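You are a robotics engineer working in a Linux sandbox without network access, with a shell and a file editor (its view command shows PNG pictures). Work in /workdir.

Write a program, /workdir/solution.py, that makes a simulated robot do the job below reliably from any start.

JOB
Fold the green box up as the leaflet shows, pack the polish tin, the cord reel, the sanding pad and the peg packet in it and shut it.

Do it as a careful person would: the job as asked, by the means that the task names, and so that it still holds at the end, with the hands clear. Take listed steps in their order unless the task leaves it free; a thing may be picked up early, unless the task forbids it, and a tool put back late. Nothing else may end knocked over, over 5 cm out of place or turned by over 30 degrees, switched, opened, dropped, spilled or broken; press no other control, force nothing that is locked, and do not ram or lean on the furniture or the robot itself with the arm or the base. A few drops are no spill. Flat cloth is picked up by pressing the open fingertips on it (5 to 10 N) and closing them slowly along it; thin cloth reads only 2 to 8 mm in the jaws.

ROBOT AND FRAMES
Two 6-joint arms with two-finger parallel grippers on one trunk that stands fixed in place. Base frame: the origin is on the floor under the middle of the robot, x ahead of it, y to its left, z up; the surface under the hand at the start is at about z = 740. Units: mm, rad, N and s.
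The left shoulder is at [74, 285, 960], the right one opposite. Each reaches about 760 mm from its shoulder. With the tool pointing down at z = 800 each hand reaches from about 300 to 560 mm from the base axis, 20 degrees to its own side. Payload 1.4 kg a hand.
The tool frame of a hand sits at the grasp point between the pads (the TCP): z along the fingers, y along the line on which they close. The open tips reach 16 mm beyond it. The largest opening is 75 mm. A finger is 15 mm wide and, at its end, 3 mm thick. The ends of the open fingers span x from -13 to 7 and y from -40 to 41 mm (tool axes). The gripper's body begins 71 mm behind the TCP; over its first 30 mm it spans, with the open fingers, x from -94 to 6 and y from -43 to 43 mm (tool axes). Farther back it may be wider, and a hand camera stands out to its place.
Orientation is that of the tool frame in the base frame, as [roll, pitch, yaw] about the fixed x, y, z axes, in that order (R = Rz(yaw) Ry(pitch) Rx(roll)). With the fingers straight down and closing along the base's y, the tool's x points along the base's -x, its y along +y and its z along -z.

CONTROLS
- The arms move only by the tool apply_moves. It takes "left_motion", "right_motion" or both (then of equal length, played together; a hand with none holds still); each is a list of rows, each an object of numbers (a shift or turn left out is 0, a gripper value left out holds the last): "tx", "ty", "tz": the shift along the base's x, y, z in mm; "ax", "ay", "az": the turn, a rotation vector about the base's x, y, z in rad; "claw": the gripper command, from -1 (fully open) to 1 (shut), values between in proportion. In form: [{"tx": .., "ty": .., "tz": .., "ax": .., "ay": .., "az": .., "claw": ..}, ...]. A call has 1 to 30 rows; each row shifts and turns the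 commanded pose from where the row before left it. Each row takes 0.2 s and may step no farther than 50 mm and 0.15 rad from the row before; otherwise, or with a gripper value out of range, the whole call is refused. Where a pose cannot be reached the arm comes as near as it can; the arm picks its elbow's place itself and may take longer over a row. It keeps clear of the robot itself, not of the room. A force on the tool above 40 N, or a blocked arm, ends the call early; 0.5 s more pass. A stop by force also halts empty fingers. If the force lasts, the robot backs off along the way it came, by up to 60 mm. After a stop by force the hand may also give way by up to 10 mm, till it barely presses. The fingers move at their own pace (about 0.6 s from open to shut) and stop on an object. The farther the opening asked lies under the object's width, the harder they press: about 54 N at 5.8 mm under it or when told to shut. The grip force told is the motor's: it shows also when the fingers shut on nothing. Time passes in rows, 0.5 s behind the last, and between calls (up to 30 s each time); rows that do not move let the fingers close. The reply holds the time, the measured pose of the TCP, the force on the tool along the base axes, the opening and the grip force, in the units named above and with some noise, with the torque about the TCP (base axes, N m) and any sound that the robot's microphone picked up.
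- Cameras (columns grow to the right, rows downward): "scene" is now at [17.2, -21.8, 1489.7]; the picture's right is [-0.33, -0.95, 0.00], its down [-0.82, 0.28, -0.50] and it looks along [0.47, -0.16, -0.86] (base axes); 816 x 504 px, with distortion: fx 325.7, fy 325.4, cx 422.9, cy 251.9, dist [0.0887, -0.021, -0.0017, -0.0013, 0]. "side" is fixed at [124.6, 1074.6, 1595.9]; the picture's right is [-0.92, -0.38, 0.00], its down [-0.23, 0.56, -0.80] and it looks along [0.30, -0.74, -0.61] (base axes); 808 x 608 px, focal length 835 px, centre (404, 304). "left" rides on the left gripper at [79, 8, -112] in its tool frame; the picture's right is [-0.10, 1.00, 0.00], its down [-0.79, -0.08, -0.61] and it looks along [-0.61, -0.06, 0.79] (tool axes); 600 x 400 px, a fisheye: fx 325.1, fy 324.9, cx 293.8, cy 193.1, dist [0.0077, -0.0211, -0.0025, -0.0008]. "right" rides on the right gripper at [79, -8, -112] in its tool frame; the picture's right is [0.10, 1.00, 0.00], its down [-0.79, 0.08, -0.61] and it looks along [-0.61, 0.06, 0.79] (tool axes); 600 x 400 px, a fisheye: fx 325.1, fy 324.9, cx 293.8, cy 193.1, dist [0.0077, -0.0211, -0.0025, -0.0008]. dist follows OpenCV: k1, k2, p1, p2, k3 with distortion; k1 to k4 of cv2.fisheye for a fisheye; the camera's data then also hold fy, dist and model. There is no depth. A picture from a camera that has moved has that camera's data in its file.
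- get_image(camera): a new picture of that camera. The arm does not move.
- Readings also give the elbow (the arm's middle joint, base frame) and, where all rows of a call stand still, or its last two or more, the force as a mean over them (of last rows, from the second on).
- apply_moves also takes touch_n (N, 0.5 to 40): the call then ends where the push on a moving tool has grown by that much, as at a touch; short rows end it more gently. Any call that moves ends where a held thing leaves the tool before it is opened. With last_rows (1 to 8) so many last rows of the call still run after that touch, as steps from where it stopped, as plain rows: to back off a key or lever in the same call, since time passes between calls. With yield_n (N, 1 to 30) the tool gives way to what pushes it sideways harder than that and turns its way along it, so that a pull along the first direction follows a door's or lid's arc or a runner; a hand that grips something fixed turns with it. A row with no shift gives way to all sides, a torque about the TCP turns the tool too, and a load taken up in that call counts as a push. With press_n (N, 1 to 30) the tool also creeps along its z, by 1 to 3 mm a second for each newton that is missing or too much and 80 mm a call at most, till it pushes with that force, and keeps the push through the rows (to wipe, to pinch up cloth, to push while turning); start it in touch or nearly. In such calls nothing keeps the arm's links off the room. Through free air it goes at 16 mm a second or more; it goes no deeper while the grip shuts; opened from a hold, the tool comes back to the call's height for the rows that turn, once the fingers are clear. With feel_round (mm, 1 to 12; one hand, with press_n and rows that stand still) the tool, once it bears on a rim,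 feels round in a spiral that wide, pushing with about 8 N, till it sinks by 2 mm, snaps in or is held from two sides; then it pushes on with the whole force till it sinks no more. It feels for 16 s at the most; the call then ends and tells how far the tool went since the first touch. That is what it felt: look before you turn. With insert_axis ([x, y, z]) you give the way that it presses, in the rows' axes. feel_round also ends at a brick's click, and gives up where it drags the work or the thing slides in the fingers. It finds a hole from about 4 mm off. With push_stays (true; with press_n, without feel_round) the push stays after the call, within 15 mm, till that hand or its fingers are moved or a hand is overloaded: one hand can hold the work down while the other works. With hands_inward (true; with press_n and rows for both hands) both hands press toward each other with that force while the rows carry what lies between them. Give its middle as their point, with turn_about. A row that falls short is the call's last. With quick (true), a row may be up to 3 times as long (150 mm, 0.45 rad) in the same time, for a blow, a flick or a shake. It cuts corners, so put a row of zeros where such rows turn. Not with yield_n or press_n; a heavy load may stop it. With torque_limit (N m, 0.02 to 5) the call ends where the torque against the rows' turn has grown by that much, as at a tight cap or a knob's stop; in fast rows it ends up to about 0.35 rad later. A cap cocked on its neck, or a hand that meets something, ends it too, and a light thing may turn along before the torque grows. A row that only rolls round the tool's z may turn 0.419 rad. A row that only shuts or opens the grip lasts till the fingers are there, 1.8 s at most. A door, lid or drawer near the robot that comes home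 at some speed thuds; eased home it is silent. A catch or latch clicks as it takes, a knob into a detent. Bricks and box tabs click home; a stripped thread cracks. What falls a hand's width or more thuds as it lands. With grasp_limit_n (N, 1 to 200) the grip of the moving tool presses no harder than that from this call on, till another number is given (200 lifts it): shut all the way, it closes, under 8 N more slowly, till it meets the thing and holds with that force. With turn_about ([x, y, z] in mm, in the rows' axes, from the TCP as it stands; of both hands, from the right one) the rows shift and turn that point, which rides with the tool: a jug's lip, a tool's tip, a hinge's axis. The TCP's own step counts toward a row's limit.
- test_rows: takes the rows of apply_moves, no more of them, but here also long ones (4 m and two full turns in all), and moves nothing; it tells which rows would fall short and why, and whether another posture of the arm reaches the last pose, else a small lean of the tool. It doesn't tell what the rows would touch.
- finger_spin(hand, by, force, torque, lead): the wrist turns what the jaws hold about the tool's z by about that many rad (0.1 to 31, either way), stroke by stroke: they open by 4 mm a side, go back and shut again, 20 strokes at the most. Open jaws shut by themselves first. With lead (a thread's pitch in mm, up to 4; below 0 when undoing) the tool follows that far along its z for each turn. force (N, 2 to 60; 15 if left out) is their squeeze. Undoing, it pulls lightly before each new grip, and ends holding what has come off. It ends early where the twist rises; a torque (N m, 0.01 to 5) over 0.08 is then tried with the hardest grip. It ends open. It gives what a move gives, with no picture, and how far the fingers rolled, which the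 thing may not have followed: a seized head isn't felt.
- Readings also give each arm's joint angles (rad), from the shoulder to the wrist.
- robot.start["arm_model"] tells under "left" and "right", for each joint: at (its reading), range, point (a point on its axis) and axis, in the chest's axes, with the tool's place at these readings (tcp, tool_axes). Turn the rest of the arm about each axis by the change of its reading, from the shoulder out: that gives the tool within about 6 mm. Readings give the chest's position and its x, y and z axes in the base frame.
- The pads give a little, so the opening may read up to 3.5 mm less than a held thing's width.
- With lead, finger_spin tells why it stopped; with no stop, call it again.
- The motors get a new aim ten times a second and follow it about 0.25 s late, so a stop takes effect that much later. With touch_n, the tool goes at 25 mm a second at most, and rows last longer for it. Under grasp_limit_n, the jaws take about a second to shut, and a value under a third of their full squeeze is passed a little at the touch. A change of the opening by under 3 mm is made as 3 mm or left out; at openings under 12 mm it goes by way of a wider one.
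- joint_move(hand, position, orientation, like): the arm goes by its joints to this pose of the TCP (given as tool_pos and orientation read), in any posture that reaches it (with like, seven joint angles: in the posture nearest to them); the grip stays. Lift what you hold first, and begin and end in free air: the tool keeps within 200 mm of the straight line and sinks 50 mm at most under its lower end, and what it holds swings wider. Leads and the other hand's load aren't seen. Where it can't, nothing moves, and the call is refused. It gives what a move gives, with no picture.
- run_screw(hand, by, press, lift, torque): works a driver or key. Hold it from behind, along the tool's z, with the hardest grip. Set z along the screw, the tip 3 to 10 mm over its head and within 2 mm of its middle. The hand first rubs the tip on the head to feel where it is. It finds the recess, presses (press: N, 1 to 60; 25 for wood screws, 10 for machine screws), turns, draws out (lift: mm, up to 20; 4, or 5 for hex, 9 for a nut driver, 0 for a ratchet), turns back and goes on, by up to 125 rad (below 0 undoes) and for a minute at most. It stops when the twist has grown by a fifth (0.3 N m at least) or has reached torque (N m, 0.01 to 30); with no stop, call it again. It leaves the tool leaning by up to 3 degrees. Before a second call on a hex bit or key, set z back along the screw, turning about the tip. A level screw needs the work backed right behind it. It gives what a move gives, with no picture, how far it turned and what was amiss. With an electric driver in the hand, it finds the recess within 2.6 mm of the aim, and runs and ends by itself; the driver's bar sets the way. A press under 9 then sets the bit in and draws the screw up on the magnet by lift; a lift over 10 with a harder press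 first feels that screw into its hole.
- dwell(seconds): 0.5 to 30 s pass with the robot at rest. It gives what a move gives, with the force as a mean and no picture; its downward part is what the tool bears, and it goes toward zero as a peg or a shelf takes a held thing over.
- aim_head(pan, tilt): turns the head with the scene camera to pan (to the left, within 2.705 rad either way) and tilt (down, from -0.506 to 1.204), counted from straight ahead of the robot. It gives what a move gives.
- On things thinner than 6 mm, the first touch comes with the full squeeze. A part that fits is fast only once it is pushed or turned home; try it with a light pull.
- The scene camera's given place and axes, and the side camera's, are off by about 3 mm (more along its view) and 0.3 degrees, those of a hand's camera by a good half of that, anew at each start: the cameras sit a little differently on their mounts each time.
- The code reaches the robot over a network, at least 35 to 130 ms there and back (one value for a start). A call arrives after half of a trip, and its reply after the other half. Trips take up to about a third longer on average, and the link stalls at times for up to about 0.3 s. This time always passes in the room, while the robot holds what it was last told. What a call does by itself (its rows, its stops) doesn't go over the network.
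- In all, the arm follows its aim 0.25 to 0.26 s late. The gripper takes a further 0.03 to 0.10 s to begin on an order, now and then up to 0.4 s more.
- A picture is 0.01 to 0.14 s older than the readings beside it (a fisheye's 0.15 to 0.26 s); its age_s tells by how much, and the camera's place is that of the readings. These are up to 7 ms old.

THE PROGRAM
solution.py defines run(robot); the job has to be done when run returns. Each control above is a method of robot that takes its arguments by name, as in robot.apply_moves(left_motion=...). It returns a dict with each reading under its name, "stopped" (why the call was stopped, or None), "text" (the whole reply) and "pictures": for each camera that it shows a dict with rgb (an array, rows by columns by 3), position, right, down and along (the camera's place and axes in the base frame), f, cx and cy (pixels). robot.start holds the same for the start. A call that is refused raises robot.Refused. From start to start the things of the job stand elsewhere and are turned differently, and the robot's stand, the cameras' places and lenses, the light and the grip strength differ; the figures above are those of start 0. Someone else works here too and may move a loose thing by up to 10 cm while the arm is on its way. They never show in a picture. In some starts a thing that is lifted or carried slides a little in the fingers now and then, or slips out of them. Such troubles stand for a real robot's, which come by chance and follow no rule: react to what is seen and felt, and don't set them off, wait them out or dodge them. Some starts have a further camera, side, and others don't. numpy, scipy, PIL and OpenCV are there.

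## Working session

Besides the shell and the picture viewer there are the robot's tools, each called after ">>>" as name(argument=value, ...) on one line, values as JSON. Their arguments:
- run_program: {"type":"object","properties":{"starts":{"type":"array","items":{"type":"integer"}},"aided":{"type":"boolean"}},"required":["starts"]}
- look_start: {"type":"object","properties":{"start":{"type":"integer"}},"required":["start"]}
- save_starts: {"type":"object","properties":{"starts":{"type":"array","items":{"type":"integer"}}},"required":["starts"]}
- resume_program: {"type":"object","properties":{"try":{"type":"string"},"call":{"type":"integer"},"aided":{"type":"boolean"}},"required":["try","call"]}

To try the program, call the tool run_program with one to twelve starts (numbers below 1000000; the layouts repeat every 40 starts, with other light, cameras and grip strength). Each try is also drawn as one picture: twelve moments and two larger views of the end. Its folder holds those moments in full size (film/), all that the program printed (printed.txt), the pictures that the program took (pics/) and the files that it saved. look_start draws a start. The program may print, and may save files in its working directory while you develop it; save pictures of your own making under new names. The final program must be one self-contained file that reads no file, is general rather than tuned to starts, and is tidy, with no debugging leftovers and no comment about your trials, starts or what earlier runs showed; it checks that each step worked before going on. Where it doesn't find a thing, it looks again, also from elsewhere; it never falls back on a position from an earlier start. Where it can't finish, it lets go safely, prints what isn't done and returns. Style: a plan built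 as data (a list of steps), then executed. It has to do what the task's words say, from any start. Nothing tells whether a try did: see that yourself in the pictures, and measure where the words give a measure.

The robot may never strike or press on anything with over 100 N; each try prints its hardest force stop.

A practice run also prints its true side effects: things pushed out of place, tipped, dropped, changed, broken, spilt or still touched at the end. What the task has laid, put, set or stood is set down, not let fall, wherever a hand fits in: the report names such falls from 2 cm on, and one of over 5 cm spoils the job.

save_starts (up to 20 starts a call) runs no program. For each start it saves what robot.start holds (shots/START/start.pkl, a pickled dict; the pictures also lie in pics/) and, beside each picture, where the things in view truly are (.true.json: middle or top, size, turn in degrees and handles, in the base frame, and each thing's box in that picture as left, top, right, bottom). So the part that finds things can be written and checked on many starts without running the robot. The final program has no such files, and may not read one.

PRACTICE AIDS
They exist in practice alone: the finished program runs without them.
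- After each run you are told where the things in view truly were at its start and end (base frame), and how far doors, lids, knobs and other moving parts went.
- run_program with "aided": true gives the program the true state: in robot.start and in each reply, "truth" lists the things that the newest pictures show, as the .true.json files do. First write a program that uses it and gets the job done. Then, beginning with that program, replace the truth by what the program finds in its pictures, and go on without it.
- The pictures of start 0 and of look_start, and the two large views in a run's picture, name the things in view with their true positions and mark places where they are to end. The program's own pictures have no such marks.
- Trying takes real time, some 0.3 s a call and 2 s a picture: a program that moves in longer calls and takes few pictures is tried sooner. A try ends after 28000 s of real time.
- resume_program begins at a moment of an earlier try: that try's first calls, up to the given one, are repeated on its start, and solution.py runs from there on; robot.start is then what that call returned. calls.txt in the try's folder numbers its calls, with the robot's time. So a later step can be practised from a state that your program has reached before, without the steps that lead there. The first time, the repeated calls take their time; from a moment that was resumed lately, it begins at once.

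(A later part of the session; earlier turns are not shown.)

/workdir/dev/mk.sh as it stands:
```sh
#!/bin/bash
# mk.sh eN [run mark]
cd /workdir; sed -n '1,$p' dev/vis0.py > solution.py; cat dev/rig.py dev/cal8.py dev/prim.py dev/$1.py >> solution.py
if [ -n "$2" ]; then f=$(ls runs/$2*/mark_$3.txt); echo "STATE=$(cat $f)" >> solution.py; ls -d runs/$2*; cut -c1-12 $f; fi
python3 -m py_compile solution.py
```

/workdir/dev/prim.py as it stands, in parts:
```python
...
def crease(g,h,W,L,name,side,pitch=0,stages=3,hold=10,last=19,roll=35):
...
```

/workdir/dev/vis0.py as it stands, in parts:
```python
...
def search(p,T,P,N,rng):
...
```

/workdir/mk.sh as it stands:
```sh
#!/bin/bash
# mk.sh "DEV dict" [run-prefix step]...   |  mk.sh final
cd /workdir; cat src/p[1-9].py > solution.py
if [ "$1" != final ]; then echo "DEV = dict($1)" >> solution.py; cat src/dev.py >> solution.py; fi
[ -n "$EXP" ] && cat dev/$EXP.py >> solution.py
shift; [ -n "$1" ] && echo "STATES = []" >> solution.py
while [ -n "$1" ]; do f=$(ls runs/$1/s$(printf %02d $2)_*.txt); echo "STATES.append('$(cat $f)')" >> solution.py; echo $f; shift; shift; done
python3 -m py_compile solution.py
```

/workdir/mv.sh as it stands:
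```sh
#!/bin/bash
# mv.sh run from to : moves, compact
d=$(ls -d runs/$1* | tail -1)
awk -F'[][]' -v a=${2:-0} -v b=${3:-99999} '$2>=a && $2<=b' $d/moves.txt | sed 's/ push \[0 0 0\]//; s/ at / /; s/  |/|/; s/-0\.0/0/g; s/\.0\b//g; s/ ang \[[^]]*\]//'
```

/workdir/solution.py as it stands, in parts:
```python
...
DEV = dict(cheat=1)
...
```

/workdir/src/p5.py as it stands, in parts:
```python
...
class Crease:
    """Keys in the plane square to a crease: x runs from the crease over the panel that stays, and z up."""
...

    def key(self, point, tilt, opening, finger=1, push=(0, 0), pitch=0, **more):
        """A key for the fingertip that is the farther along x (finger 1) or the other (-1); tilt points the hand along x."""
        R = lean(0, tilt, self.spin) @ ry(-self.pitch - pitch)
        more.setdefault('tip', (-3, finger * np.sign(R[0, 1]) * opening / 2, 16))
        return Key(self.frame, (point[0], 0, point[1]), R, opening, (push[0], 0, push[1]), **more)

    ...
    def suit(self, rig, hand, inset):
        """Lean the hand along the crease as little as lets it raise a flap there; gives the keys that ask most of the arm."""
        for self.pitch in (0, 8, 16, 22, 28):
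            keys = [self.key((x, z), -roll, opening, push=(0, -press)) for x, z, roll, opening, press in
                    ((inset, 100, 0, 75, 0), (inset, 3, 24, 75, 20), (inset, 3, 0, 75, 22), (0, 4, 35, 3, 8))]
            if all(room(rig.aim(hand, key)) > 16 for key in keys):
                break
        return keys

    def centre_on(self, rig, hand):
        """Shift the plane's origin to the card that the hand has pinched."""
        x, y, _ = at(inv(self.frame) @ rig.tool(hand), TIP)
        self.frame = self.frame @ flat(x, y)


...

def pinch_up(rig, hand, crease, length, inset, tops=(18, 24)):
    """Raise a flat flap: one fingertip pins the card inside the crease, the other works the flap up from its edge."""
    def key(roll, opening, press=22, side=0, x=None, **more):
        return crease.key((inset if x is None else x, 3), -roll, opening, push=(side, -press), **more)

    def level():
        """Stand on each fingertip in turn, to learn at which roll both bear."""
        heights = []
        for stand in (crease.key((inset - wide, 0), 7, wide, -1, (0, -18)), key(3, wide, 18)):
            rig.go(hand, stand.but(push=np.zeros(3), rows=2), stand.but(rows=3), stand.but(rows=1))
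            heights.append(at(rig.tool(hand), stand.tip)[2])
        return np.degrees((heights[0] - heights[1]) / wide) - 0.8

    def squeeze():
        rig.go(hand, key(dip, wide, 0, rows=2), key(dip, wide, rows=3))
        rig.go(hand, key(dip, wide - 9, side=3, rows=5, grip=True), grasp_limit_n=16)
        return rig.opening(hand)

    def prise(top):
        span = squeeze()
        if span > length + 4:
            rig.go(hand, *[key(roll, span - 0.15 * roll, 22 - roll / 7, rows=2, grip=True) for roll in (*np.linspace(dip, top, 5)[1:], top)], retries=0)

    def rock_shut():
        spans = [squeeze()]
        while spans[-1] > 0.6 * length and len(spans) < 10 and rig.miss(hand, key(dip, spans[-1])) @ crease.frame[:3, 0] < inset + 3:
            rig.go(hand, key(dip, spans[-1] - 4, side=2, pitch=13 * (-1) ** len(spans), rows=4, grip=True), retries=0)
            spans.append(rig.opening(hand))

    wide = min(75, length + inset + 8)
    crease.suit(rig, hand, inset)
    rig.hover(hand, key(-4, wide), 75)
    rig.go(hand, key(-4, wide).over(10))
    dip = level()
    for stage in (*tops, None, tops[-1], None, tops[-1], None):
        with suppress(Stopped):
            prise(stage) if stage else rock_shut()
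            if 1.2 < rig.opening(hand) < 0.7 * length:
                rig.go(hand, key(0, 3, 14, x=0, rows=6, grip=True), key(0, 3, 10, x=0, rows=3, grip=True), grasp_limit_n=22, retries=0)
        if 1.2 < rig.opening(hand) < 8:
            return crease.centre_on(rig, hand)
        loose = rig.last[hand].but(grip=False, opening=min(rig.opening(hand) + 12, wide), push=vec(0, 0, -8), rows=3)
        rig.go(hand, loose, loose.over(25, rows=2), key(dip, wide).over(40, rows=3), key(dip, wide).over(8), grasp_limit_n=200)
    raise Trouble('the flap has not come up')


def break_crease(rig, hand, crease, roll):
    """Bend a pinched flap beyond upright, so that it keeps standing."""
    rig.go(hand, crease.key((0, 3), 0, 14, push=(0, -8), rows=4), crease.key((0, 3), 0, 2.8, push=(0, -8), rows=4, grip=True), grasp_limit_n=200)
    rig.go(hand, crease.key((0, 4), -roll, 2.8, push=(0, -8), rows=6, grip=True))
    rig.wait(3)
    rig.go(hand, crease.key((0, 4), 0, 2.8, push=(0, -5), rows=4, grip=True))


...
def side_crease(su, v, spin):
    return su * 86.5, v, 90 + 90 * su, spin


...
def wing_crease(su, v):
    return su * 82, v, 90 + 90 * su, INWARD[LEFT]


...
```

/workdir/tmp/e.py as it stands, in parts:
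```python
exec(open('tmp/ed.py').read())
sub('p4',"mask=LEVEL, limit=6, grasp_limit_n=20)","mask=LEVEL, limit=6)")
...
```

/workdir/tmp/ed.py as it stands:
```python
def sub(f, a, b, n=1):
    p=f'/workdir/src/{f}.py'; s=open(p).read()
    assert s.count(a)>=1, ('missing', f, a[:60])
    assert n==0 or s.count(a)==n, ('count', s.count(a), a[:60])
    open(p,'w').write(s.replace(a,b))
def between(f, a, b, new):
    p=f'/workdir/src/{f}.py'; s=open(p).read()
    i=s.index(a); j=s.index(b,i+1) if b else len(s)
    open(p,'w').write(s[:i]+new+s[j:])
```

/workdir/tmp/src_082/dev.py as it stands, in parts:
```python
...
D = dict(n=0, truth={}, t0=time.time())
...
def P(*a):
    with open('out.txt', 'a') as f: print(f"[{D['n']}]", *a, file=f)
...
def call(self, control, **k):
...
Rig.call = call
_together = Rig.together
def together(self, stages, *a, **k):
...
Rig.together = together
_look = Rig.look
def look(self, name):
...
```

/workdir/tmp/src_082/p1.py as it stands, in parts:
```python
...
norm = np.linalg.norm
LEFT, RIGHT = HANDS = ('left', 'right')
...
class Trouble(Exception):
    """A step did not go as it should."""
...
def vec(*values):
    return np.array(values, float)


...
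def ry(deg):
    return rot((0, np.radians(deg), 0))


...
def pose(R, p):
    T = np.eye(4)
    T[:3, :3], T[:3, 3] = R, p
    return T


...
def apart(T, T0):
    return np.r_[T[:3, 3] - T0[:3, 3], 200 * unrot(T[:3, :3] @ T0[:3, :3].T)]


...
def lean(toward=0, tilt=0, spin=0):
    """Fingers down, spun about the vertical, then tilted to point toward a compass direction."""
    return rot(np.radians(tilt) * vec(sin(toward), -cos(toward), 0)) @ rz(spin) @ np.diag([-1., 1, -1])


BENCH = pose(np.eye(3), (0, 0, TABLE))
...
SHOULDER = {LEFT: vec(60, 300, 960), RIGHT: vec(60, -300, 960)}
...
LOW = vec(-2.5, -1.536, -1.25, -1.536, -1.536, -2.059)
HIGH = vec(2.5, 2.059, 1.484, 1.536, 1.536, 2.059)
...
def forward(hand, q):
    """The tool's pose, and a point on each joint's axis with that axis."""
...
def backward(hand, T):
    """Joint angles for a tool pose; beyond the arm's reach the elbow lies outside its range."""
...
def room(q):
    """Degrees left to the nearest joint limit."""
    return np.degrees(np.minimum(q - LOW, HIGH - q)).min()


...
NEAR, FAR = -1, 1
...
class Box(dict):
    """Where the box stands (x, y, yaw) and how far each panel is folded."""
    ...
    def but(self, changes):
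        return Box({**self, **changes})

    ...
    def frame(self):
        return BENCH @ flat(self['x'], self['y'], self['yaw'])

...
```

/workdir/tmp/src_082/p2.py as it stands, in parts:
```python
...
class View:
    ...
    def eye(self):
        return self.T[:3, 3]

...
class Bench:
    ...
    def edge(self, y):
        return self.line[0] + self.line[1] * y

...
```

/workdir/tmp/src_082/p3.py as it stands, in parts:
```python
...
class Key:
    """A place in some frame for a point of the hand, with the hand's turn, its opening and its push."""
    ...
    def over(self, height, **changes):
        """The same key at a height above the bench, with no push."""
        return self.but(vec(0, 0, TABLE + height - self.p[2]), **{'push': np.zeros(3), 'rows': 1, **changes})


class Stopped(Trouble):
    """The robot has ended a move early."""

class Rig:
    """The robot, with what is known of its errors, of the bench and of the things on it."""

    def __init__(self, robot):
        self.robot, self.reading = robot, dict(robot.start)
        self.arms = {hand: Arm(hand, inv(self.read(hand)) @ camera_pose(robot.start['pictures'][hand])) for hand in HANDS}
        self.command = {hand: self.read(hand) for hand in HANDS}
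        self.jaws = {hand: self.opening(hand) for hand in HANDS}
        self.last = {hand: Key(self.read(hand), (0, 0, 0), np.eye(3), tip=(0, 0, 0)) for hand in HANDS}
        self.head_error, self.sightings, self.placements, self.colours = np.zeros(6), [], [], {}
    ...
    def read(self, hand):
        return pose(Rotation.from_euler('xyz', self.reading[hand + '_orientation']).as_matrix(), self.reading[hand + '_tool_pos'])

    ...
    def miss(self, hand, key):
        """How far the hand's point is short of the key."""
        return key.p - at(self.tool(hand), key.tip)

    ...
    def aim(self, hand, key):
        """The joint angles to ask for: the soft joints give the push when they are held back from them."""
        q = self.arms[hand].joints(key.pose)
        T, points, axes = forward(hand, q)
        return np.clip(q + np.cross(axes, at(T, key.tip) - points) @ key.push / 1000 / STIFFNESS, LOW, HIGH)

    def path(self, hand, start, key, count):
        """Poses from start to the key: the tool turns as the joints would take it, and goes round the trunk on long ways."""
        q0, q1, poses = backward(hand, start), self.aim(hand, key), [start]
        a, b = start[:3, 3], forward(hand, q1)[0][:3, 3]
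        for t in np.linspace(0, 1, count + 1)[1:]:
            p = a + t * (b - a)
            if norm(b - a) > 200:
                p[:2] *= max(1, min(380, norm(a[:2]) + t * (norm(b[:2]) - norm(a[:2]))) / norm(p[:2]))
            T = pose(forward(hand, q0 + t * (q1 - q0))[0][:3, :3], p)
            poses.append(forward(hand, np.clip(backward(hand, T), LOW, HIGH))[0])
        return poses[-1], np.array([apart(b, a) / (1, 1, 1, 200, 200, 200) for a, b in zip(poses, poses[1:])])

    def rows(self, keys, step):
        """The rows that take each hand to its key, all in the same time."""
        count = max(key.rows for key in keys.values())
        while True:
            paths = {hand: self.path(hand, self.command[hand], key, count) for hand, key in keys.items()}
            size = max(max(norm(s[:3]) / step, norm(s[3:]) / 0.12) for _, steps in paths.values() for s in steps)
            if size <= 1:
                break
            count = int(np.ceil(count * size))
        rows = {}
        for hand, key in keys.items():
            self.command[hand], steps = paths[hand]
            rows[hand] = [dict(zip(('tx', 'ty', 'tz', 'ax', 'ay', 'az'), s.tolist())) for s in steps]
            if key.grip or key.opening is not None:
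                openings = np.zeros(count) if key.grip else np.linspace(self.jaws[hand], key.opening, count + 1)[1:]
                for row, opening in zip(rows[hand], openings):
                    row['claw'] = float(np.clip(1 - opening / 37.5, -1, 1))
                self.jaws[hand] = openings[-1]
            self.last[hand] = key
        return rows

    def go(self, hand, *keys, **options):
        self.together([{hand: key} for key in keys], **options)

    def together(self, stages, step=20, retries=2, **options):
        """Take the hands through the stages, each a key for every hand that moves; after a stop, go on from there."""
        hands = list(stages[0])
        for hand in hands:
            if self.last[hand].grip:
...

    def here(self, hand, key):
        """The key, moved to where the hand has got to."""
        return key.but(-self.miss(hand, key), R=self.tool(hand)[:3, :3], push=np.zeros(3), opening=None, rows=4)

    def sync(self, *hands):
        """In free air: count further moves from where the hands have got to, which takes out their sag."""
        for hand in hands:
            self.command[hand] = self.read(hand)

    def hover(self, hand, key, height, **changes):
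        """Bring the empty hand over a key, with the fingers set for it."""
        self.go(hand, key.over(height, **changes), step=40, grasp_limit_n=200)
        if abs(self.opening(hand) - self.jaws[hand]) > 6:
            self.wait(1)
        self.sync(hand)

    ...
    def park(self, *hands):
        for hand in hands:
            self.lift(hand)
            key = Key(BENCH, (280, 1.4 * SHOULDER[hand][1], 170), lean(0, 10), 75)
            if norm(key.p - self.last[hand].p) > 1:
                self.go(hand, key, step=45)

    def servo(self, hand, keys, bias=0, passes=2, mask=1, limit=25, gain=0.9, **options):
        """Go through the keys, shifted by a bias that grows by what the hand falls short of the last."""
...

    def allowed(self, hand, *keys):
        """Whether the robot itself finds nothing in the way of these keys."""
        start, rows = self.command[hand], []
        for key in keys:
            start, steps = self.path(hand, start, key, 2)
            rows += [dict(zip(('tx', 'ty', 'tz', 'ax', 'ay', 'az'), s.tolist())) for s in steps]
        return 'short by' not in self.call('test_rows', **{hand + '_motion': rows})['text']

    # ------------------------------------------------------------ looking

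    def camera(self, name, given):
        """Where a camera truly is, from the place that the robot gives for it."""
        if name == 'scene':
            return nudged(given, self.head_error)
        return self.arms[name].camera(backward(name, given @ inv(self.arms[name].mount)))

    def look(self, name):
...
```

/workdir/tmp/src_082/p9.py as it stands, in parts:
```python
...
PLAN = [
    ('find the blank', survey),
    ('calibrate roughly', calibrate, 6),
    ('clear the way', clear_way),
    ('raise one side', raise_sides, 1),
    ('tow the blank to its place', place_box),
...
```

```bash
cd /workdir; cat > tmp/e1.py <<'EOF'
exec(open('tmp/ed.py').read())
between('p3', '    def path(self', '    def here(self', '''    def path(self, hand, start, key, count):
        """Poses from start to the key: the tool turns as the joints would take it, and goes round the trunk on long ways."""
        q0, q1, poses = backward(hand, start), self.aim(hand, key), [start]
        a, b = start[:3, 3], forward(hand, q1)[0][:3, 3]
        for t in np.linspace(0, 1, count + 1)[1:]:
            p = a + t * (b - a)
            if norm(b - a) > 200:
                p[:2] *= max(1, min(380, norm(a[:2]) + t * (norm(b[:2]) - norm(a[:2]))) / norm(p[:2]))
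            T = pose(forward(hand, q0 + t * (q1 - q0))[0][:3, :3], p)
            poses.append(forward(hand, np.clip(backward(hand, T), LOW, HIGH))[0])
        return poses

    def rows(self, hand, key, step):
        """The rows that take a hand to a key, each with the pose that it starts from."""
        count, size = key.rows, 1
        while size >= 1:
            count = int(np.ceil(count * size))
            poses = self.path(hand, self.command[hand], key, count)
            size = 0.999 * max(max(norm(d[:3]) / step, norm(d[3:]) / 24) for d in map(apart, poses[1:], poses))
        rows = list(map(row_between, poses, poses[1:]))
        if key.grip or key.opening is not None:
            openings = np.zeros(count) if key.grip else np.linspace(self.jaws[hand], key.opening, count + 1)[1:]
            for row, opening in zip(rows, openings):
                row['claw'] = float(np.clip(1 - opening / 37.5, -1, 1))
            self.jaws[hand] = openings[-1]
        self.command[hand], self.last[hand] = poses[-1], key
        return zip(rows, poses)

    def go(self, hand, *keys, step=20, retries=2, **options):
        """Take a hand through the keys. After a stop, try the rest again; a place just out of reach is passed over."""
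        if self.last[hand].grip:
            self.jaws[hand] = self.opening(hand)
        plan = [(row, start, index) for index, key in enumerate(keys) for row, start in self.rows(hand, key, step)]
        for first in range(0, len(plan), 30):
            part = plan[first:first + 30]
            reply = self.call('apply_moves', **{hand + '_motion': [row for row, _, _ in part]}, **options)
            stop, short = reply['stopped'], re.search(r'out of reach.*', reply['text'])
            if stop or short:
                number = re.search(r'row (\\d+)', stop or short.group())
                _, self.command[hand], index = part[min(int(number.group(1)), len(part)) - 1 if number else 0]
                gap, rest = norm(self.miss(hand, keys[index])), keys[index + (not stop):]
                self.jaws[hand], self.last[hand] = self.opening(hand), self.here(hand, keys[index])
                if stop:
                    self.take_up()
                if stop and not retries:
                    raise Stopped(stop)
                if not stop and gap > 12:
                    raise Trouble('a place is out of reach')
                return self.go(hand, *rest, step=step, retries=retries - bool(stop), **options)

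    def take_up(self):
        """A stop leaves both hands slack where they are: a hand that was holding something down presses again."""
        self.sync(*HANDS)
        for hand in HANDS:
            if self.last[hand].push.any():
                self.go(hand, self.last[hand], retries=0)

''')
sub('p3', '''            key = Key(BENCH, (280, 1.4 * SHOULDER[hand][1], 170), lean(0, 10), 75)
            if norm(key.p - self.last[hand].p) > 1:
                self.go(hand, key, step=45)
''', '''            key = Key(BENCH, (280, 1.4 * SHOULDER[hand][1], 170), lean(0, 10), 75)
            if norm(key.p - self.last[hand].p) > 1:
                self.go(hand, key, step=45)
                self.sync(hand)
''')
between('p3', '    def allowed(', '    # ------------------------------------------------------------ looking', '''    def allowed(self, hand, *keys, margin=0):
        """Whether the robot itself finds nothing in the way of these keys, were they nearer to it by the margin."""
        poses = [self.command[hand]]
        for key in keys:
            poses += self.path(hand, poses[-1], key.but(vec(-margin, 0, 0)), 2)[1:]
        return 'short by' not in self.call('test_rows', **{hand + '_motion': list(map(row_between, poses, poses[1:]))})['text']

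''')
sub('p3', '''class Rig:
''', '''def row_between(start, end):
    return dict(zip(('tx', 'ty', 'tz', 'ax', 'ay', 'az'), (apart(end, start) / (1, 1, 1, 200, 200, 200)).tolist()))


class Rig:
''')
between('dev', '_together = Rig.together', '_look = Rig.look', '''_go0 = Rig.go
def go0(self, hand, *keys, **k):
    if DEV.get('split') and any(w in D['step'] for w in DEV.get('peek', ())):
        for key in keys: _go0(self, hand, key, **k)
    else: _go0(self, hand, *keys, **k)
Rig.go = go0
''')
sub('p5', '''    def key(self, point, tilt, opening, finger=1, push=(0, 0), pitch=0, **more):
        """A key for the fingertip that is the farther along x (finger 1) or the other (-1); tilt points the hand along x."""
        R = lean(0, tilt, self.spin) @ ry(-self.pitch - pitch)''', '''    def key(self, point, tilt, opening, finger=1, push=(0, 0), pitch=0, toe=0, **more):
        """A key for the fingertip that is the farther along x (finger 1) or the other (-1); tilt points the hand along x."""
        R = lean(0, tilt, self.spin + toe * np.sign(self.spin)) @ ry(-self.pitch - pitch)''')
sub('p5', 'for self.pitch in (0, 8, 16, 22, 28):', 'for self.pitch in (5, 10, 16, 22, 28):')
between('p5', 'def pinch_up(', 'def break_crease(', '''def pinch_up(rig, hand, crease, length, inset, tops=(18, 24)):
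    """Raise a flat flap: one fingertip pins the card inside the crease, the other works the flap up from its edge.

    First the hand rolls up with the edge caught on the finger's low corner; then it rocks while the fingers shut.
    """
    def key(roll, opening, press=22, side=0, x=inset, **more):
        return crease.key((x, 3), -roll, opening, push=(side, -press), toe=7 * bool(top), **more)

    def squeeze():
        rig.go(hand, key(dip, wide).over(40), key(dip, wide).over(8), key(dip, wide, 0, rows=2), key(dip, wide, rows=3))
        rig.go(hand, key(dip, wide - 9, side=3, rows=5, grip=True), grasp_limit_n=16)
        return rig.opening(hand)

    def prise(span):
        if span > length + 4:
            rolls = *np.linspace(dip, top, 5)[1:], top
            rig.go(hand, *[key(roll, span - 0.15 * roll, 22 - roll / 7, rows=2, grip=True) for roll in rolls], retries=0)

    def rock_shut(span):
        for turn in range(1, 10):
            if span > 0.6 * length and rig.miss(hand, key(dip, span)) @ crease.frame[:3, 0] < inset + 3:
                rig.go(hand, key(dip, span - 4, side=2, pitch=13 * (-1) ** turn, rows=4, grip=True), retries=0)
                span = rig.opening(hand)

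    top, wide, dip = tops[0], min(75, length + inset + 8), (-2, -1.2, -2.8)[rig.retry % 3]
    crease.suit(rig, hand, inset)
    rig.hover(hand, key(dip, wide), 75)
    for top in (*tops, 0, tops[-1], 0, tops[-1], 0):
        with suppress(Stopped):
            (prise if top else rock_shut)(squeeze())
            if 1.2 < rig.opening(hand) < 0.7 * length:
                top = 0
                rig.go(hand, key(0, 3, 14, x=0, rows=6, grip=True), key(0, 3, 10, x=0, rows=3, grip=True), grasp_limit_n=22, retries=0)
        if 1.2 < rig.opening(hand) < 8:
            return crease.centre_on(rig, hand)
        loose = rig.last[hand].but(grip=False, opening=min(rig.opening(hand) + 12, wide), push=vec(0, 0, -8), rows=3)
        rig.go(hand, loose, loose.over(25, rows=2), key(dip, wide).over(40, rows=3), grasp_limit_n=200)
    raise Trouble('the flap has not come up')


''')
EOF
python3 tmp/e1.py; grep -n "together\|go_on\|\.path(" src/*.py
cat > dev/x5.py <<'EOF'

def body(rig):
    rig.park(*HANDS)
    for name, mk, inset in (('wing230', lambda: wing_crease(NEAR, 230), 24), ('wing200', lambda: wing_crease(NEAR, 200), 24), ('wing255', lambda: wing_crease(NEAR, 255), 24)):
        out = ''
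        for x in range(335, 410, 8):
            c = Crease(Box(x=x, y=10), *mk()); keys = c.suit(rig, LEFT, inset)
            out += f" {x}:{c.pitch}" + ''.join('+' if rig.allowed(LEFT, keys[0], k) else '-' for k in keys[1::2])
        P('BODY', name, out)
    for y in (-40, 20, 80, 140, 200, 260, 320):
      for spin in (-90, 90):
        out = ''
        for x in range(335, 440, 13):
            c = Crease(Box(x=x, y=y), *side_crease(NEAR, 0, spin)); keys = c.suit(rig, LEFT, 20)
            out += f" {x}:{c.pitch}" + ('x' if min(room(rig.aim(LEFT, k)) for k in keys) < 3 else ''.join('+' if rig.allowed(LEFT, keys[0], k) else '-' for k in keys[1::2]))
        P('BODY side', y, spin, out)
PLAN[:] = [('body', body)]
EOF
EXP=x5 ./mk.sh "tries=1"
```

```text
src/p3.py:97:            poses = self.path(hand, self.command[hand], key, count)
src/p3.py:190:            poses += self.path(hand, poses[-1], key.but(vec(-margin, 0, 0)), 2)[1:]
```

>>> run_program(starts=[0], aided=true)

```text
start 0: the program ran to its end; ended at 30 s after 222 calls; force stops 0; side effects: none; picture: runs/090_start0/film.png
truly, at the start (base frame, mm): green box middle [491.0, 34.0, 741.0], turned 16.0 degrees; polish tin middle [300.0, -296.0, 750.0], turned -79.0 degrees; green box inside top [491.0, 36.0, 743.0], turned 16.0 degrees; cord reel middle [340.0, -143.0, 751.0], turned 71.0 degrees; sanding pad middle [564.0, -209.0, 750.0], turned -50.0 degrees; peg packet middle [408.0, -226.0, 750.0], turned 135.0 degrees; green box left side middle [385.0, 3.0, 741.0], turned to 0.0 degrees (shut 90.0, open 0.0); green box left back ear middle [354.0, 109.0, 741.0], turned to 0.0 degrees (shut 90.0, open 0.0); green box left front ear middle [417.0, -105.0, 741.0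], turned to -0.0 degrees (shut 90.0, open 0.0); green box left lid wing middle [333.0, 216.0, 741.0], turned to 0.0 degrees (shut 90.0, open 0.0); green box back wall middle [460.0, 141.0, 741.0], turned to -0.0 degrees (shut 90.0, open 0.0); green box inner wall middle [538.0, -124.0, 741.0], turned to 0.0 degrees (shut 90.0, open 0.0); green box wall top middle [530.0, -98.0, 741.0], turned to -0.0 degrees (shut 90.0, open 0.0); green box front wall middle [523.0, -72.0, 741.0], turned to -0.0 degrees (shut 90.0, open 0.0); green box lid middle [430.0, 242.0, 741.0], turned to 0.0 degrees (shut 90.0, open 0.0); green box right side middle [597.0, 66.0, 741.0], turned to 0.0 degrees (shut 90.0, open 0.0)
truly, at the end (base frame, mm): green box middle [491.0, 34.0, 741.0], turned 16.0 degrees; polish tin middle [300.0, -296.0, 750.0], turned -79.0 degrees; green box inside top [491.0, 36.0, 743.0], turned 16.0 degrees; cord reel middle [340.0, -143.0, 751.0], turned 71.0 degrees; sanding pad middle [564.0, -209.0, 750.0], turned -50.0 degrees; peg packet middle [408.0, -226.0, 750.0], turned 135.0 degrees; green box lid flap middle [401.0, 339.0, 741.0], turned to 0.0 degrees (shut 90.0, open 0.0); green box left lid wing middle [333.0, 216.0, 741.0], turned to 0.0 degrees (shut 90.0, open 0.0); green box lid middle [430.0, 242.0, 741.0], turned to 0.0 degrees (shut 90.0, open 0.0); green box right lid wing middle [525.0, 273.0, 741.0], turned to 0.0 degrees (shut 90.0, open 0.0); green work shorts middle [502.0, -664.0, 768.0], its own corners (two of the hem, then the upper outer ends) [[559.0, -610.0, 741.0], [540.0, -759.0, 741.0], [494.0, -699.0, 764.0], [437.0, -526.0, 742.0]], the middle of its top edge [505.0, -585.0, 766.0], 22% lying open; green box left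 back ear middle [354.0, 109.0, 741.0], turned to 0.0 degrees (shut 90.0, open 0.0); green box back wall middle [460.0, 141.0, 741.0], turned to -0.0 degrees (shut 90.0, open 0.0); green box left front ear middle [417.0, -105.0, 741.0], turned to -0.0 degrees (shut 90.0, open 0.0); green box right back ear middle [566.0, 171.0, 741.0], turned to 0.0 degrees (shut 90.0, open 0.0); green box inner wall middle [538.0, -124.0, 741.0], turned to 0.0 degrees (shut 90.0, open 0.0)
truly, parts that move: green box left side turns from 90 (shut) to 0 (open) degrees: 0 at the start, 0 to 0 on the way, 0 at the end; green box left back ear turns from 90 (shut) to 0 (open) degrees: 0 at the start, 0 to 0 on the way, 0 at the end; green box left front ear turns from 90 (shut) to 0 (open) degrees: -0 at the start, -0 to -0 on the way, -0 at the end; green box left lid wing turns from 90 (shut) to 0 (open) degrees: 0 at the start, 0 to 0 on the way, 0 at the end; green box back wall turns from 90 (shut) to 0 (open) degrees: -0 at the start, -0 to -0 on the way, -0 at the end; green box inner wall turns from 90 (shut) to 0 (open) degrees: 0 at the start, 0 to 0 on the way, 0 at the end; green box wall top turns from 90 (shut) to 0 (open) degrees: -0 at the start, -0 to -0 on the way, -0 at the end; green box front wall turns from 90 (shut) to 0 (open) degrees: -0 at the start, -0 to -0 on the way, -0 at the end
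```

```bash
cd /workdir; grep BODY runs/090_start0/out.txt; grep -E "^\[(8[0-9]|9[0-9]|10[0-3])\]" runs/082_start56/out.txt | cut -c1-140; grep -E "^\[(55[0-9]|56[0-9]|57[0-9])\]" runs/082_start75/out.txt | cut -c1-150 | head -12
```

```text
[22] BODY wing230  335:5++ 343:5++ 351:5++ 359:5++ 367:5++ 375:5++ 383:5++ 391:5++ 399:5++ 407:5++
[42] BODY wing200  335:5++ 343:5++ 351:5++ 359:5++ 367:5++ 375:5++ 383:5++ 391:5++ 399:5++ 407:5++
[62] BODY wing255  335:5++ 343:5++ 351:5++ 359:5++ 367:5++ 375:5++ 383:5++ 391:5++ 399:5++ 407:5++
[80] BODY side -40 -90  335:5++ 348:10++ 361:10++ 374:16++ 387:16++ 400:16++ 413:22++ 426:22++ 439:28++
[80] BODY side -40 90  335:28x 348:28x 361:28x 374:28x 387:28x 400:28x 413:28x 426:28x 439:28x
[98] BODY side 20 -90  335:5++ 348:5++ 361:5++ 374:5++ 387:10++ 400:10++ 413:16++ 426:16++ 439:22++
[98] BODY side 20 90  335:28x 348:28x 361:28x 374:28x 387:28x 400:28x 413:28x 426:28x 439:28x
[116] BODY side 80 -90  335:5++ 348:5++ 361:5++ 374:5++ 387:5++ 400:5++ 413:10++ 426:10++ 439:16++
[116] BODY side 80 90  335:28x 348:28x 361:28x 374:28x 387:28x 400:28x 413:28x 426:28x 439:28x
[134] BODY side 140 -90  335:5++ 348:5++ 361:5++ 374:5++ 387:5++ 400:5++ 413:5++ 426:5++ 439:10++
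[134] BODY side 140 90  335:28x 348:28x 361:28x 374:28x 387:28x 400:28x 413:28x 426:28x 439:28x
[152] BODY side 200 -90  335:5++ 348:5++ 361:5++ 374:5++ 387:5++ 400:5++ 413:5++ 426:5++ 439:5++
[152] BODY side 200 90  335:28x 348:28x 361:28x 374:28x 387:28x 400:28x 413:28x 426:28x 439:28x
[170] BODY side 260 -90  335:5++ 348:5++ 361:5++ 374:5++ 387:5++ 400:5++ 413:5++ 426:5++ 439:5++
[186] BODY side 260 90  335:28x 348:5++ 361:5++ 374:5++ 387:5++ 400:5++ 413:5++ 426:5++ 439:5++
[204] BODY side 320 -90  335:28++ 348:5++ 361:5++ 374:5++ 387:5++ 400:5++ 413:5++ 426:5++ 439:5++
[222] BODY side 320 90  335:28++ 348:5++ 361:5++ 374:5++ 387:5++ 400:5++ 413:5++ 426:5++ 439:5++
[85] === 3 raise one side t=125 real=212
[91]   track l at 333,174,-13 err -0.8,2.1,-0.1  sh=0.88
[91]   pinch_up left 48 20
[94]   TEXT left hand out of reach: row 8 (row 8: the arm would meet the robot's body; short by 9.0 mm and 0.035 rad)
[96]   TEXT left hand out of reach: row 1 (row 1: the arm would meet the robot's body; short by 11.0 mm and 0.052 rad)
[98]   TEXT left hand out of reach: row 1 (row 1: the arm would meet the robot's body; short by 11.0 mm and 0.07 rad)
[102]   TEXT left hand out of reach: row 7 (row 7: the arm would meet the robot's body; short by 11.0 mm and 0.105 rad)
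[103]   TROUBLE a place is out of reach
[563]   TROUBLE the flap has not come up
[569]   track  at 375,17,3 err -3.0,1.7,-0.1 nfe=90(-9) ffe=90(-10) sh=0.91
[572]   track l at 375,17,3 err -3.5,1.4,-0.0 WT=92(+5) IW=87(+6) nfe=90(-9) ffe=90(-9) sh=0.78
[572]   pinch_up left 40 24
[574]   TEXT left hand out of reach: row 9 (row 9: the arm would meet the robot's body; short by 7.0 mm and 0.017 rad)
[575]   TEXT left hand out of reach: row 1 (row 1: the arm would meet the robot's body; short by 12.0 mm and 0.035 rad)
[576]   TEXT left hand out of reach: row 2 (row 2: the arm would meet the robot's body; short by 5.0 mm and 0.052 rad)
[576]   TROUBLE a place is out of reach
```

```bash
cd /workdir; ./mv.sh 082_start75 548 577 | cut -c1-130; grep -E "^\[(54[0-9]|55[0-9])\]" runs/082_start75/out.txt | cut -c1-150 | head -12; ./mv.sh 082_start56 88 103 | cut -c1-130; tail -5 runs/090_start0/calls.txt | cut -c1-300
```

```text
[548] L 1 [-58 230 75] miss [-1.8 0.7 0.3] F [4 -1 0] lag 0 2 o 71.9 
[549] L 9 [-58 230 3] miss [4.5 0.1 0.6] push [0 0 -18] F [3 0 21] lag 2 40 o 71.6 
[550] L 3 [-58 230 3] miss [6.9 -0.8 0.6] push [0 0 -18] F [0 -1 19] lag 3 36 o 60.3 
[551] L 6 [-58 230 3] miss [2.8 -0.1 1] push [0 0 -18] F [1 -1 15] lag 5 27 o 50.2 
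[552] L 8 [-58 230 3] miss [8.4 -0.8 0.8] push [0 0 -18] F [-1 -1 21] lag 3 36 o 71.9 
[553] L 3 [-58 230 3] miss [8.4 -1.1 0.6] push [0 0 -18] F [-2 -2 20] lag 3 35 o 60.3 
[554] L 6 [-58 230 3] miss [4.1 -0.4 1.1] push [0 0 -18] F [1 -1 16] lag 5 27 o 49.9 
[555] L 8 [-58 230 3] miss [9.2 -1.1 0.8] push [0 0 -18] F [-1 -3 21] lag 3 35 o 71.6 
[556] L 3 [-58 230 3] miss [10.4 -1.1 0.9] push [0 0 -18] F [-6 -3 23] lag 3 33 o 60 
[557] L 4 [-58 230 3] miss [14.4 -1 0.2] push [0 0 -18] F [-1 -5 19] lag 3 22 o 56 
[558] L 4 [-58 230 3] miss [19.5 -3.8 1.7] push [0 0 -18] F [-5 -4 28] lag 1 32 o 54.5 
[559] L 4 [-58 230 3] miss [18.9 -1.4 0.3] push [0 0 -18] F [-3 -4 22] lag 3 20 o 52.5 
[560] L 4 [-58 230 3] miss [22.2 -4.2 0.5] push [0 0 -18] F [-4 -4 28] lag 1 30 o 51 
[561] L 4 [-58 230 3] miss [15.3 -2.7 0] push [0 0 -18] F [-1 -3 19] lag 4 22 o 33.3 
[562] L 4 [-66 230 3] miss [15.7 -5.4 -0.6] push [0 0 -18] F [0 -1 24] lag 1 31 o 15.9 
[563] L 4 [-74 230 3] miss [12.9 -3.2 -0.5] push [0 0 -18] F [-2 -1 16] lag 4 20 o 0 
[564] L 8 [-87 217 73] miss [1.4 -0.5 1.8] F [0 0 -1] lag 0 2 o 13.9 
[565] R 5 [-113 -433 166] miss [0.6 -0.9 2.5] F [1 -1 0] lag 0 3 o 75.1 
[566] L 5 [-87 217 110] miss [3.1 -0.9 2.4] F [1 0 -4] lag 0 4 o 13.9 
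[567] L 14 [-82 406 170] miss [2.9 0.9 1.7] F [-2 -1 -1] lag 0 3 o 74.8 
[568] R 1 [-112 -434 170] miss [0.6 -1.4 4.1] F [0 -1 -1] lag 0 4 o 75.1 
[570] L 13 [-58 230 100] miss [1.6 0.7 0.4] F [1 1 0] lag 0 2 o 74.8 
[573] L 1 [-58 230 75] miss [0.8 1.3 0.7] F [3 -1 0] lag 0 2 o 71.9 
[574] L 9 [-58 230 3] miss [4.5 0.4 -1.6] push [0 0 -18] F [1 -1 24] lag 3 42 o 71.3 
[575] L 3 [-58 230 3] miss [11.7 0.1 -0.3] push [0 0 -18] F [2 -2 24] lag 2 34 o 66.7 
[576] L 7 [-58 230 3] miss [16 -2.3 4.7] push [0 0 -18] F [-4 -6 34] lag 29 33 o 60 
[577] L 8 [-69 231 75] miss [42.1 -14.2 25.1] F [-1 1 -1] lag 3 47 o 60.3 
[543]   track lr at 380,16,2 err -3.3,1.2,-0.1 WT=92 IW=87 nfe=90(-10) ffe=90(-9) sh=0.73
[543] === 15 raise the near wing t=774 real=1569
[547]   track l at 380,16,2 err -3.4,1.7,0.1 nfe=90(-10) ffe=90(-10) sh=0.76
[547]   pinch_up left 40 24
[88] L 12 [-66 40 100] miss [0.3 -0.5 0.2] F [1 1 0] lag 0 1 o 75.1| 333,174,-13
[92] L 1 [-66 40 75] miss [0.1 -1.2 -1.6] F [-1 0 1] lag 0 2 o 75.1| 333,174,-13
[94] L 9 [-66 40 3] miss [-0.3 -1.1 2.1] push [0 0 -18] F [2 -1 11] lag 3 44 o 74.9| 333,174,-13
[96] L 3 [-66 40 3] miss [6 -0.7 2.5] push [0 0 -18] F [1 2 9] lag 2 36 o 70.9| 333,174,-13
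[98] L 7 [-66 40 3] miss [6.6 -0.7 2.7] push [0 0 -18] F [-2 2 10] lag 34 27 o 68.4| 332,175,-13
[100] L 7 [-66 40 3] miss [6.1 -1 3.8] push [0 0 -18] F [4 2 23] lag 6 25 o 58.7| 332,174,-13 ns=17
[102] L 8 [-66 40 3] miss [12.6 -0.3 5.8] push [0 0 -18] F [-1 4 29] lag 11 36 o 74.3| 332,174,-13
218 29.5 s test_rows
219 29.6 s test_rows
220 29.8 s test_rows
221 29.9 s test_rows
222 30.0 s test_rows
```

```bash
cd /workdir; cat > dev/x5.py <<'EOF'

def body(rig):
    rig.park(*HANDS)
    for y in (0, 120, 240, 330, 420):
        out = ''
        for x in (170, 200, 230, 245, 260, 275, 290, 320):
            top = Key(BENCH, (x, y, 40), lean(0, 0, -90) @ ry(-5), 75, tip=(-3, 0, 16))
            lo, hi = -90, 10
            if not rig.allowed(LEFT, top): out += f' {x}:no'; continue
            if rig.allowed(LEFT, top, top.over(lo)): out += f' {x}:ok'; continue
            for _ in range(4):
                m = (lo + hi) / 2
                if rig.allowed(LEFT, top, top.over(m)): hi = m
                else: lo = m
            out += f' {x}:{hi:.0f}'
        P('BODY', y, out)
PLAN[:] = [('body', body)]
EOF
EXP=x5 ./mk.sh "tries=1,tests=1"
```

```text
(no output)
```

>>> run_program(starts=[0])

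```text
start 0: the program ran to its end; ended at 13 s after 72 calls; force stops 0; side effects: none; picture: runs/091_start0/film.png
truly, at the start (base frame, mm): green box middle [491.0, 34.0, 741.0], turned 16.0 degrees; polish tin middle [300.0, -296.0, 750.0], turned -79.0 degrees; green box inside top [491.0, 36.0, 743.0], turned 16.0 degrees; cord reel middle [340.0, -143.0, 751.0], turned 71.0 degrees; sanding pad middle [564.0, -209.0, 750.0], turned -50.0 degrees; peg packet middle [408.0, -226.0, 750.0], turned 135.0 degrees; green box left side middle [385.0, 3.0, 741.0], turned to 0.0 degrees (shut 90.0, open 0.0); green box left back ear middle [354.0, 109.0, 741.0], turned to 0.0 degrees (shut 90.0, open 0.0); green box left front ear middle [417.0, -105.0, 741.0], turned to -0.0 degrees (shut 90.0, open 0.0); green box left lid wing middle [333.0, 216.0, 741.0], turned to 0.0 degrees (shut 90.0, open 0.0); green box back wall middle [460.0, 141.0, 741.0], turned to -0.0 degrees (shut 90.0, open 0.0); green box inner wall middle [538.0, -124.0, 741.0], turned to 0.0 degrees (shut 90.0, open 0.0); green box wall top middle [530.0, -98.0, 741.0], turned to -0.0 degrees (shut 90.0, open 0.0); green box front wall middle [523.0, -72.0, 741.0], turned to -0.0 degrees (shut 90.0, open 0.0); green box lid middle [430.0, 242.0, 741.0], turned to 0.0 degrees (shut 90.0, open 0.0); green box right side middle [597.0, 66.0, 741.0], turned to 0.0 degrees (shut 90.0, open 0.0)
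truly, at the end (base frame, mm): green box middle [491.0, 34.0, 741.0], turned 16.0 degrees; polish tin middle [300.0, -296.0, 750.0], turned -79.0 degrees; green box inside top [491.0, 36.0, 743.0], turned 16.0 degrees; cord reel middle [340.0, -143.0, 751.0], turned 71.0 degrees; sanding pad middle [564.0, -209.0, 750.0], turned -50.0 degrees; peg packet middle [408.0, -226.0, 750.0], turned 135.0 degrees; green box lid flap middle [401.0, 339.0, 741.0], turned to 0.0 degrees (shut 90.0, open 0.0); green box left lid wing middle [333.0, 216.0, 741.0], turned to 0.0 degrees (shut 90.0, open 0.0); green box lid middle [430.0, 242.0, 741.0], turned to 0.0 degrees (shut 90.0, open 0.0); green box right lid wing middle [525.0, 273.0, 741.0], turned to 0.0 degrees (shut 90.0, open 0.0); green work shorts middle [502.0, -664.0, 768.0], its own corners (two of the hem, then the upper outer ends) [[559.0, -610.0, 741.0], [540.0, -759.0, 741.0], [494.0, -699.0, 764.0], [437.0, -526.0, 742.0]], the middle of its top edge [505.0, -585.0, 766.0], 22% lying open; green box left back ear middle [354.0, 109.0, 741.0], turned to 0.0 degrees (shut 90.0, open 0.0); green box back wall middle [460.0, 141.0, 741.0], turned to -0.0 degrees (shut 90.0, open 0.0); green box left front ear middle [417.0, -105.0, 741.0], turned to -0.0 degrees (shut 90.0, open 0.0); green box right back ear middle [566.0, 171.0, 741.0], turned to 0.0 degrees (shut 90.0, open 0.0); green box inner wall middle [538.0, -124.0, 741.0], turned to 0.0 degrees (shut 90.0, open 0.0)
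truly, parts that move: green box left side turns from 90 (shut) to 0 (open) degrees: 0 at the start, 0 to 0 on the way, 0 at the end; green box left back ear turns from 90 (shut) to 0 (open) degrees: 0 at the start, 0 to 0 on the way, 0 at the end; green box left front ear turns from 90 (shut) to 0 (open) degrees: -0 at the start, -0 to -0 on the way, -0 at the end; green box left lid wing turns from 90 (shut) to 0 (open) degrees: 0 at the start, 0 to 0 on the way, 0 at the end; green box back wall turns from 90 (shut) to 0 (open) degrees: -0 at the start, -0 to -0 on the way, -0 at the end; green box inner wall turns from 90 (shut) to 0 (open) degrees: 0 at the start, 0 to 0 on the way, 0 at the end; green box wall top turns from 90 (shut) to 0 (open) degrees: -0 at the start, -0 to -0 on the way, -0 at the end; green box front wall turns from 90 (shut) to 0 (open) degrees: -0 at the start, -0 to -0 on the way, -0 at the end
```

```bash
cd /workdir; grep BODY runs/091_start0/out.txt; grep TEXT runs/091_start0/out.txt | sed 's/^\[[0-9]*\] *//; s/[0-9.]\+/N/g' | sort | uniq -c | sort -rn | head -5 | cut -c1-200
```

```text
[16] BODY 0  170:no 200:no 230:ok 245:ok 260:ok 275:ok 290:ok 320:ok
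[30] BODY 120  170:no 200:no 230:ok 245:ok 260:ok 275:ok 290:ok 320:ok
[44] BODY 240  170:no 200:no 230:ok 245:ok 260:ok 275:ok 290:ok 320:ok
[58] BODY 330  170:no 200:no 230:ok 245:ok 260:ok 275:ok 290:ok 320:ok
[72] BODY 420  170:no 200:no 230:ok 245:ok 260:ok 275:ok 290:ok 320:ok
     60 TEXT every row is in reach
      8 TEXT left hand would fall short: row N (row N: the arm would meet the robot's body; short by N mm and N rad; no clear posture reaches the last pose 
      2 TEXT left hand would fall short: row N (row N: the arm would meet the robot's body; short by N mm and N rad; no clear posture reaches the last pose
```

```bash
cd /workdir; cat > dev/x5.py <<'EOF'

def body(rig):
    rig.sync(*HANDS)
    rig.last = {hand: Key(rig.read(hand), (0, 0, 0), np.eye(3), tip=(0, 0, 0)) for hand in HANDS}
    rig.park(*HANDS)
    P('BODY err', rig.arms[LEFT].error)
    for pitch in (0, 5, 12):
        out = ''
        for x in (350, 362, 372, 382, 392):
            c = Crease(Box(x=x, y=19, yaw=3), *wing_crease(NEAR, 230), pitch)
            k = c.key((24, 3), 2, 72, push=(0, -22))
            rig.hover(LEFT, k, 75)
            out += f' {x}:' + ''.join('+' if rig.allowed(LEFT, k.over(8), j) else '-' for j in (k.over(8), k, c.key((24, 3), -24, 72, push=(0, -19)), c.key((0, 4), -30, 3, push=(0, -8))))
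            if x == 372: P('BODY cmd', forward(LEFT, rig.aim(LEFT, k))[0][:3, 3], np.degrees(rig.aim(LEFT, k)))
        P('BODY', pitch, out)
PLAN[15:] = [('body', body)]
EOF
EXP=x5 ./mk.sh "tries=1,tests=1" 082_start75 15
```

```text
runs/082_start75/s15_543.txt
```

>>> run_program(starts=[75], aided=true)

```text
start 75: the program ran to its end; ended at 19 s after 77 calls; force stops 0; side effects: none; picture: runs/092_start75/film.png
truly, at the start (base frame, mm): green box middle [418.0, 223.0, 741.0], turned -11.0 degrees; polish tin middle [318.0, -3.0, 750.0], turned -22.0 degrees; green box inside top [418.0, 225.0, 743.0], turned -11.0 degrees; cord reel middle [444.0, -160.0, 751.0], turned -72.0 degrees; sanding pad middle [490.0, -70.0, 750.0], turned 8.0 degrees; peg packet middle [400.0, -39.0, 750.0], turned 90.0 degrees; green box left side middle [309.0, 244.0, 741.0], turned to 0.0 degrees (shut 90.0, open 0.0); green box left front ear middle [288.0, 134.0, 741.0], turned to -0.0 degrees (shut 90.0, open 0.0); green box left back ear middle [330.0, 352.0, 741.0], turned to 0.0 degrees (shut 90.0, open 0.0); green box front wall middle [397.0, 114.0, 741.0], turned to -0.0 degrees (shut 90.0, open 0.0); green box back wall middle [439.0, 332.0, 741.0], turned to -0.0 degrees (shut 90.0, open 0.0); green box wall top middle [391.0, 87.0, 741.0], turned to -0.0 degrees (shut 90.0, open 0.0); green work shorts middle [452.0, -564.0, 768.0], its own corners (two of the hem, then the upper outer ends) [[509.0, -510.0, 741.0], [490.0, -659.0, 741.0], [444.0, -599.0, 764.0], [387.0, -426.0, 742.0]], the middle of its top edge [455.0, -485.0, 766.0], 22% lying open; green box inner wall middle [386.0, 61.0, 741.0], turned to 0.0 degrees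 (shut 90.0, open 0.0); green box right side middle [526.0, 202.0, 741.0], turned to 0.0 degrees (shut 90.0, open 0.0); green box left lid wing middle [361.0, 458.0, 741.0], turned to 0.0 degrees (shut 90.0, open 0.0)
truly, at the end (base frame, mm): green box middle [418.0, 223.0, 741.0], turned -11.0 degrees; polish tin middle [318.0, -3.0, 750.0], turned -22.0 degrees; green box inside top [418.0, 225.0, 743.0], turned -11.0 degrees; cord reel middle [444.0, -160.0, 751.0], turned -72.0 degrees; sanding pad middle [490.0, -70.0, 750.0], turned 8.0 degrees; peg packet middle [400.0, -39.0, 750.0], turned 90.0 degrees; green box left side middle [309.0, 244.0, 741.0], turned to 0.0 degrees (shut 90.0, open 0.0); green box left back ear middle [330.0, 352.0, 741.0], turned to 0.0 degrees (shut 90.0, open 0.0); green box left front ear middle [288.0, 134.0, 741.0], turned to -0.0 degrees (shut 90.0, open 0.0); green box back wall middle [439.0, 332.0, 741.0], turned to -0.0 degrees (shut 90.0, open 0.0); green box front wall middle [397.0, 114.0, 741.0], turned to -0.0 degrees (shut 90.0, open 0.0); green box wall top middle [391.0, 87.0, 741.0], turned to -0.0 degrees (shut 90.0, open 0.0); green box inner wall middle [386.0, 61.0, 741.0], turned to 0.0 degrees (shut 90.0, open 0.0); green box left lid wing middle [361.0, 458.0, 741.0], turned to 0.0 degrees (shut 90.0, open 0.0); green box right side middle [526.0, 202.0, 741.0], turned to 0.0 degrees (shut 90.0, open 0.0); green box lid middle [459.0, 435.0, 741.0], turned to 0.0 degrees (shut 90.0, open 0.0)
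truly, parts that move: green box left side turns from 90 (shut) to 0 (open) degrees: 0 at the start, 0 to 0 on the way, 0 at the end; green box left front ear turns from 90 (shut) to 0 (open) degrees: -0 at the start, -0 to -0 on the way, -0 at the end; green box left back ear turns from 90 (shut) to 0 (open) degrees: 0 at the start, 0 to 0 on the way, 0 at the end; green box front wall turns from 90 (shut) to 0 (open) degrees: -0 at the start, -0 to -0 on the way, -0 at the end; green box back wall turns from 90 (shut) to 0 (open) degrees: -0 at the start, -0 to -0 on the way, -0 at the end; green box wall top turns from 90 (shut) to 0 (open) degrees: -0 at the start, -0 to -0 on the way, -0 at the end; green box inner wall turns from 90 (shut) to 0 (open) degrees: 0 at the start, 0 to 0 on the way, 0 at the end; green box right side turns from 90 (shut) to 0 (open) degrees: 0 at the start, 0 to 0 on the way, 0 at the end
```

```bash
cd /workdir; grep -E "BODY|CRASH|Error" runs/092_start75/out.txt; grep "fall short" runs/092_start75/out.txt | head -5 | cut -c1-200
```

```text
[545] BODY err [0.4 3.4 -0.1 8.8 4.6 12.5 9.4 -5.5 2.5 0.3 -3.7 -0.6 -0.2 0.2 -3.2]
[560] BODY cmd [215.5 250.9 739.5] [-25.5 18.3 61.8 14.4 -4.9 57.2]
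[570] BODY 0  350:+-++ 362:+-++ 372:+-++ 382:++++ 392:++++
[585] BODY cmd [210.3 255.3 740.2] [-21.7 16.1 64.2 13.4 -8.3 60.5]
[595] BODY 5  350:+-++ 362:+-++ 372:+-++ 382:++++ 392:++++
[610] BODY cmd [204.6 259.8 740.3] [-15.8 13.9 66.9 12.4 -13.3 65.4]
[620] BODY 12  350:+-++ 362:+-++ 372:+-++ 382:+-++ 392:++++
[548]   TEXT left hand would fall short: row 3, 4 (row 3: the arm would meet the robot's body; short by 11.0 mm and 0.035 rad; no clear posture reaches the last po
[553]   TEXT left hand would fall short: row 4 (row 4: the arm would meet the robot's body; short by 16.0 mm and 0.052 rad; no clear posture reaches the last pose 
[558]   TEXT left hand would fall short: row 4 (row 4: the arm would meet the robot's body; short by 4.0 mm and 0.017 rad; no clear posture reaches the last pose f
[573]   TEXT left hand would fall short: row 3, 4 (row 3: the arm would meet the robot's body; short by 14.0 mm and 0.052 rad; no clear posture reaches the last po
[578]   TEXT left hand would fall short: row 4 (row 4: the arm would meet the robot's body; short by 25.0 mm and 0.087 rad; no clear posture reaches the last pose 
```

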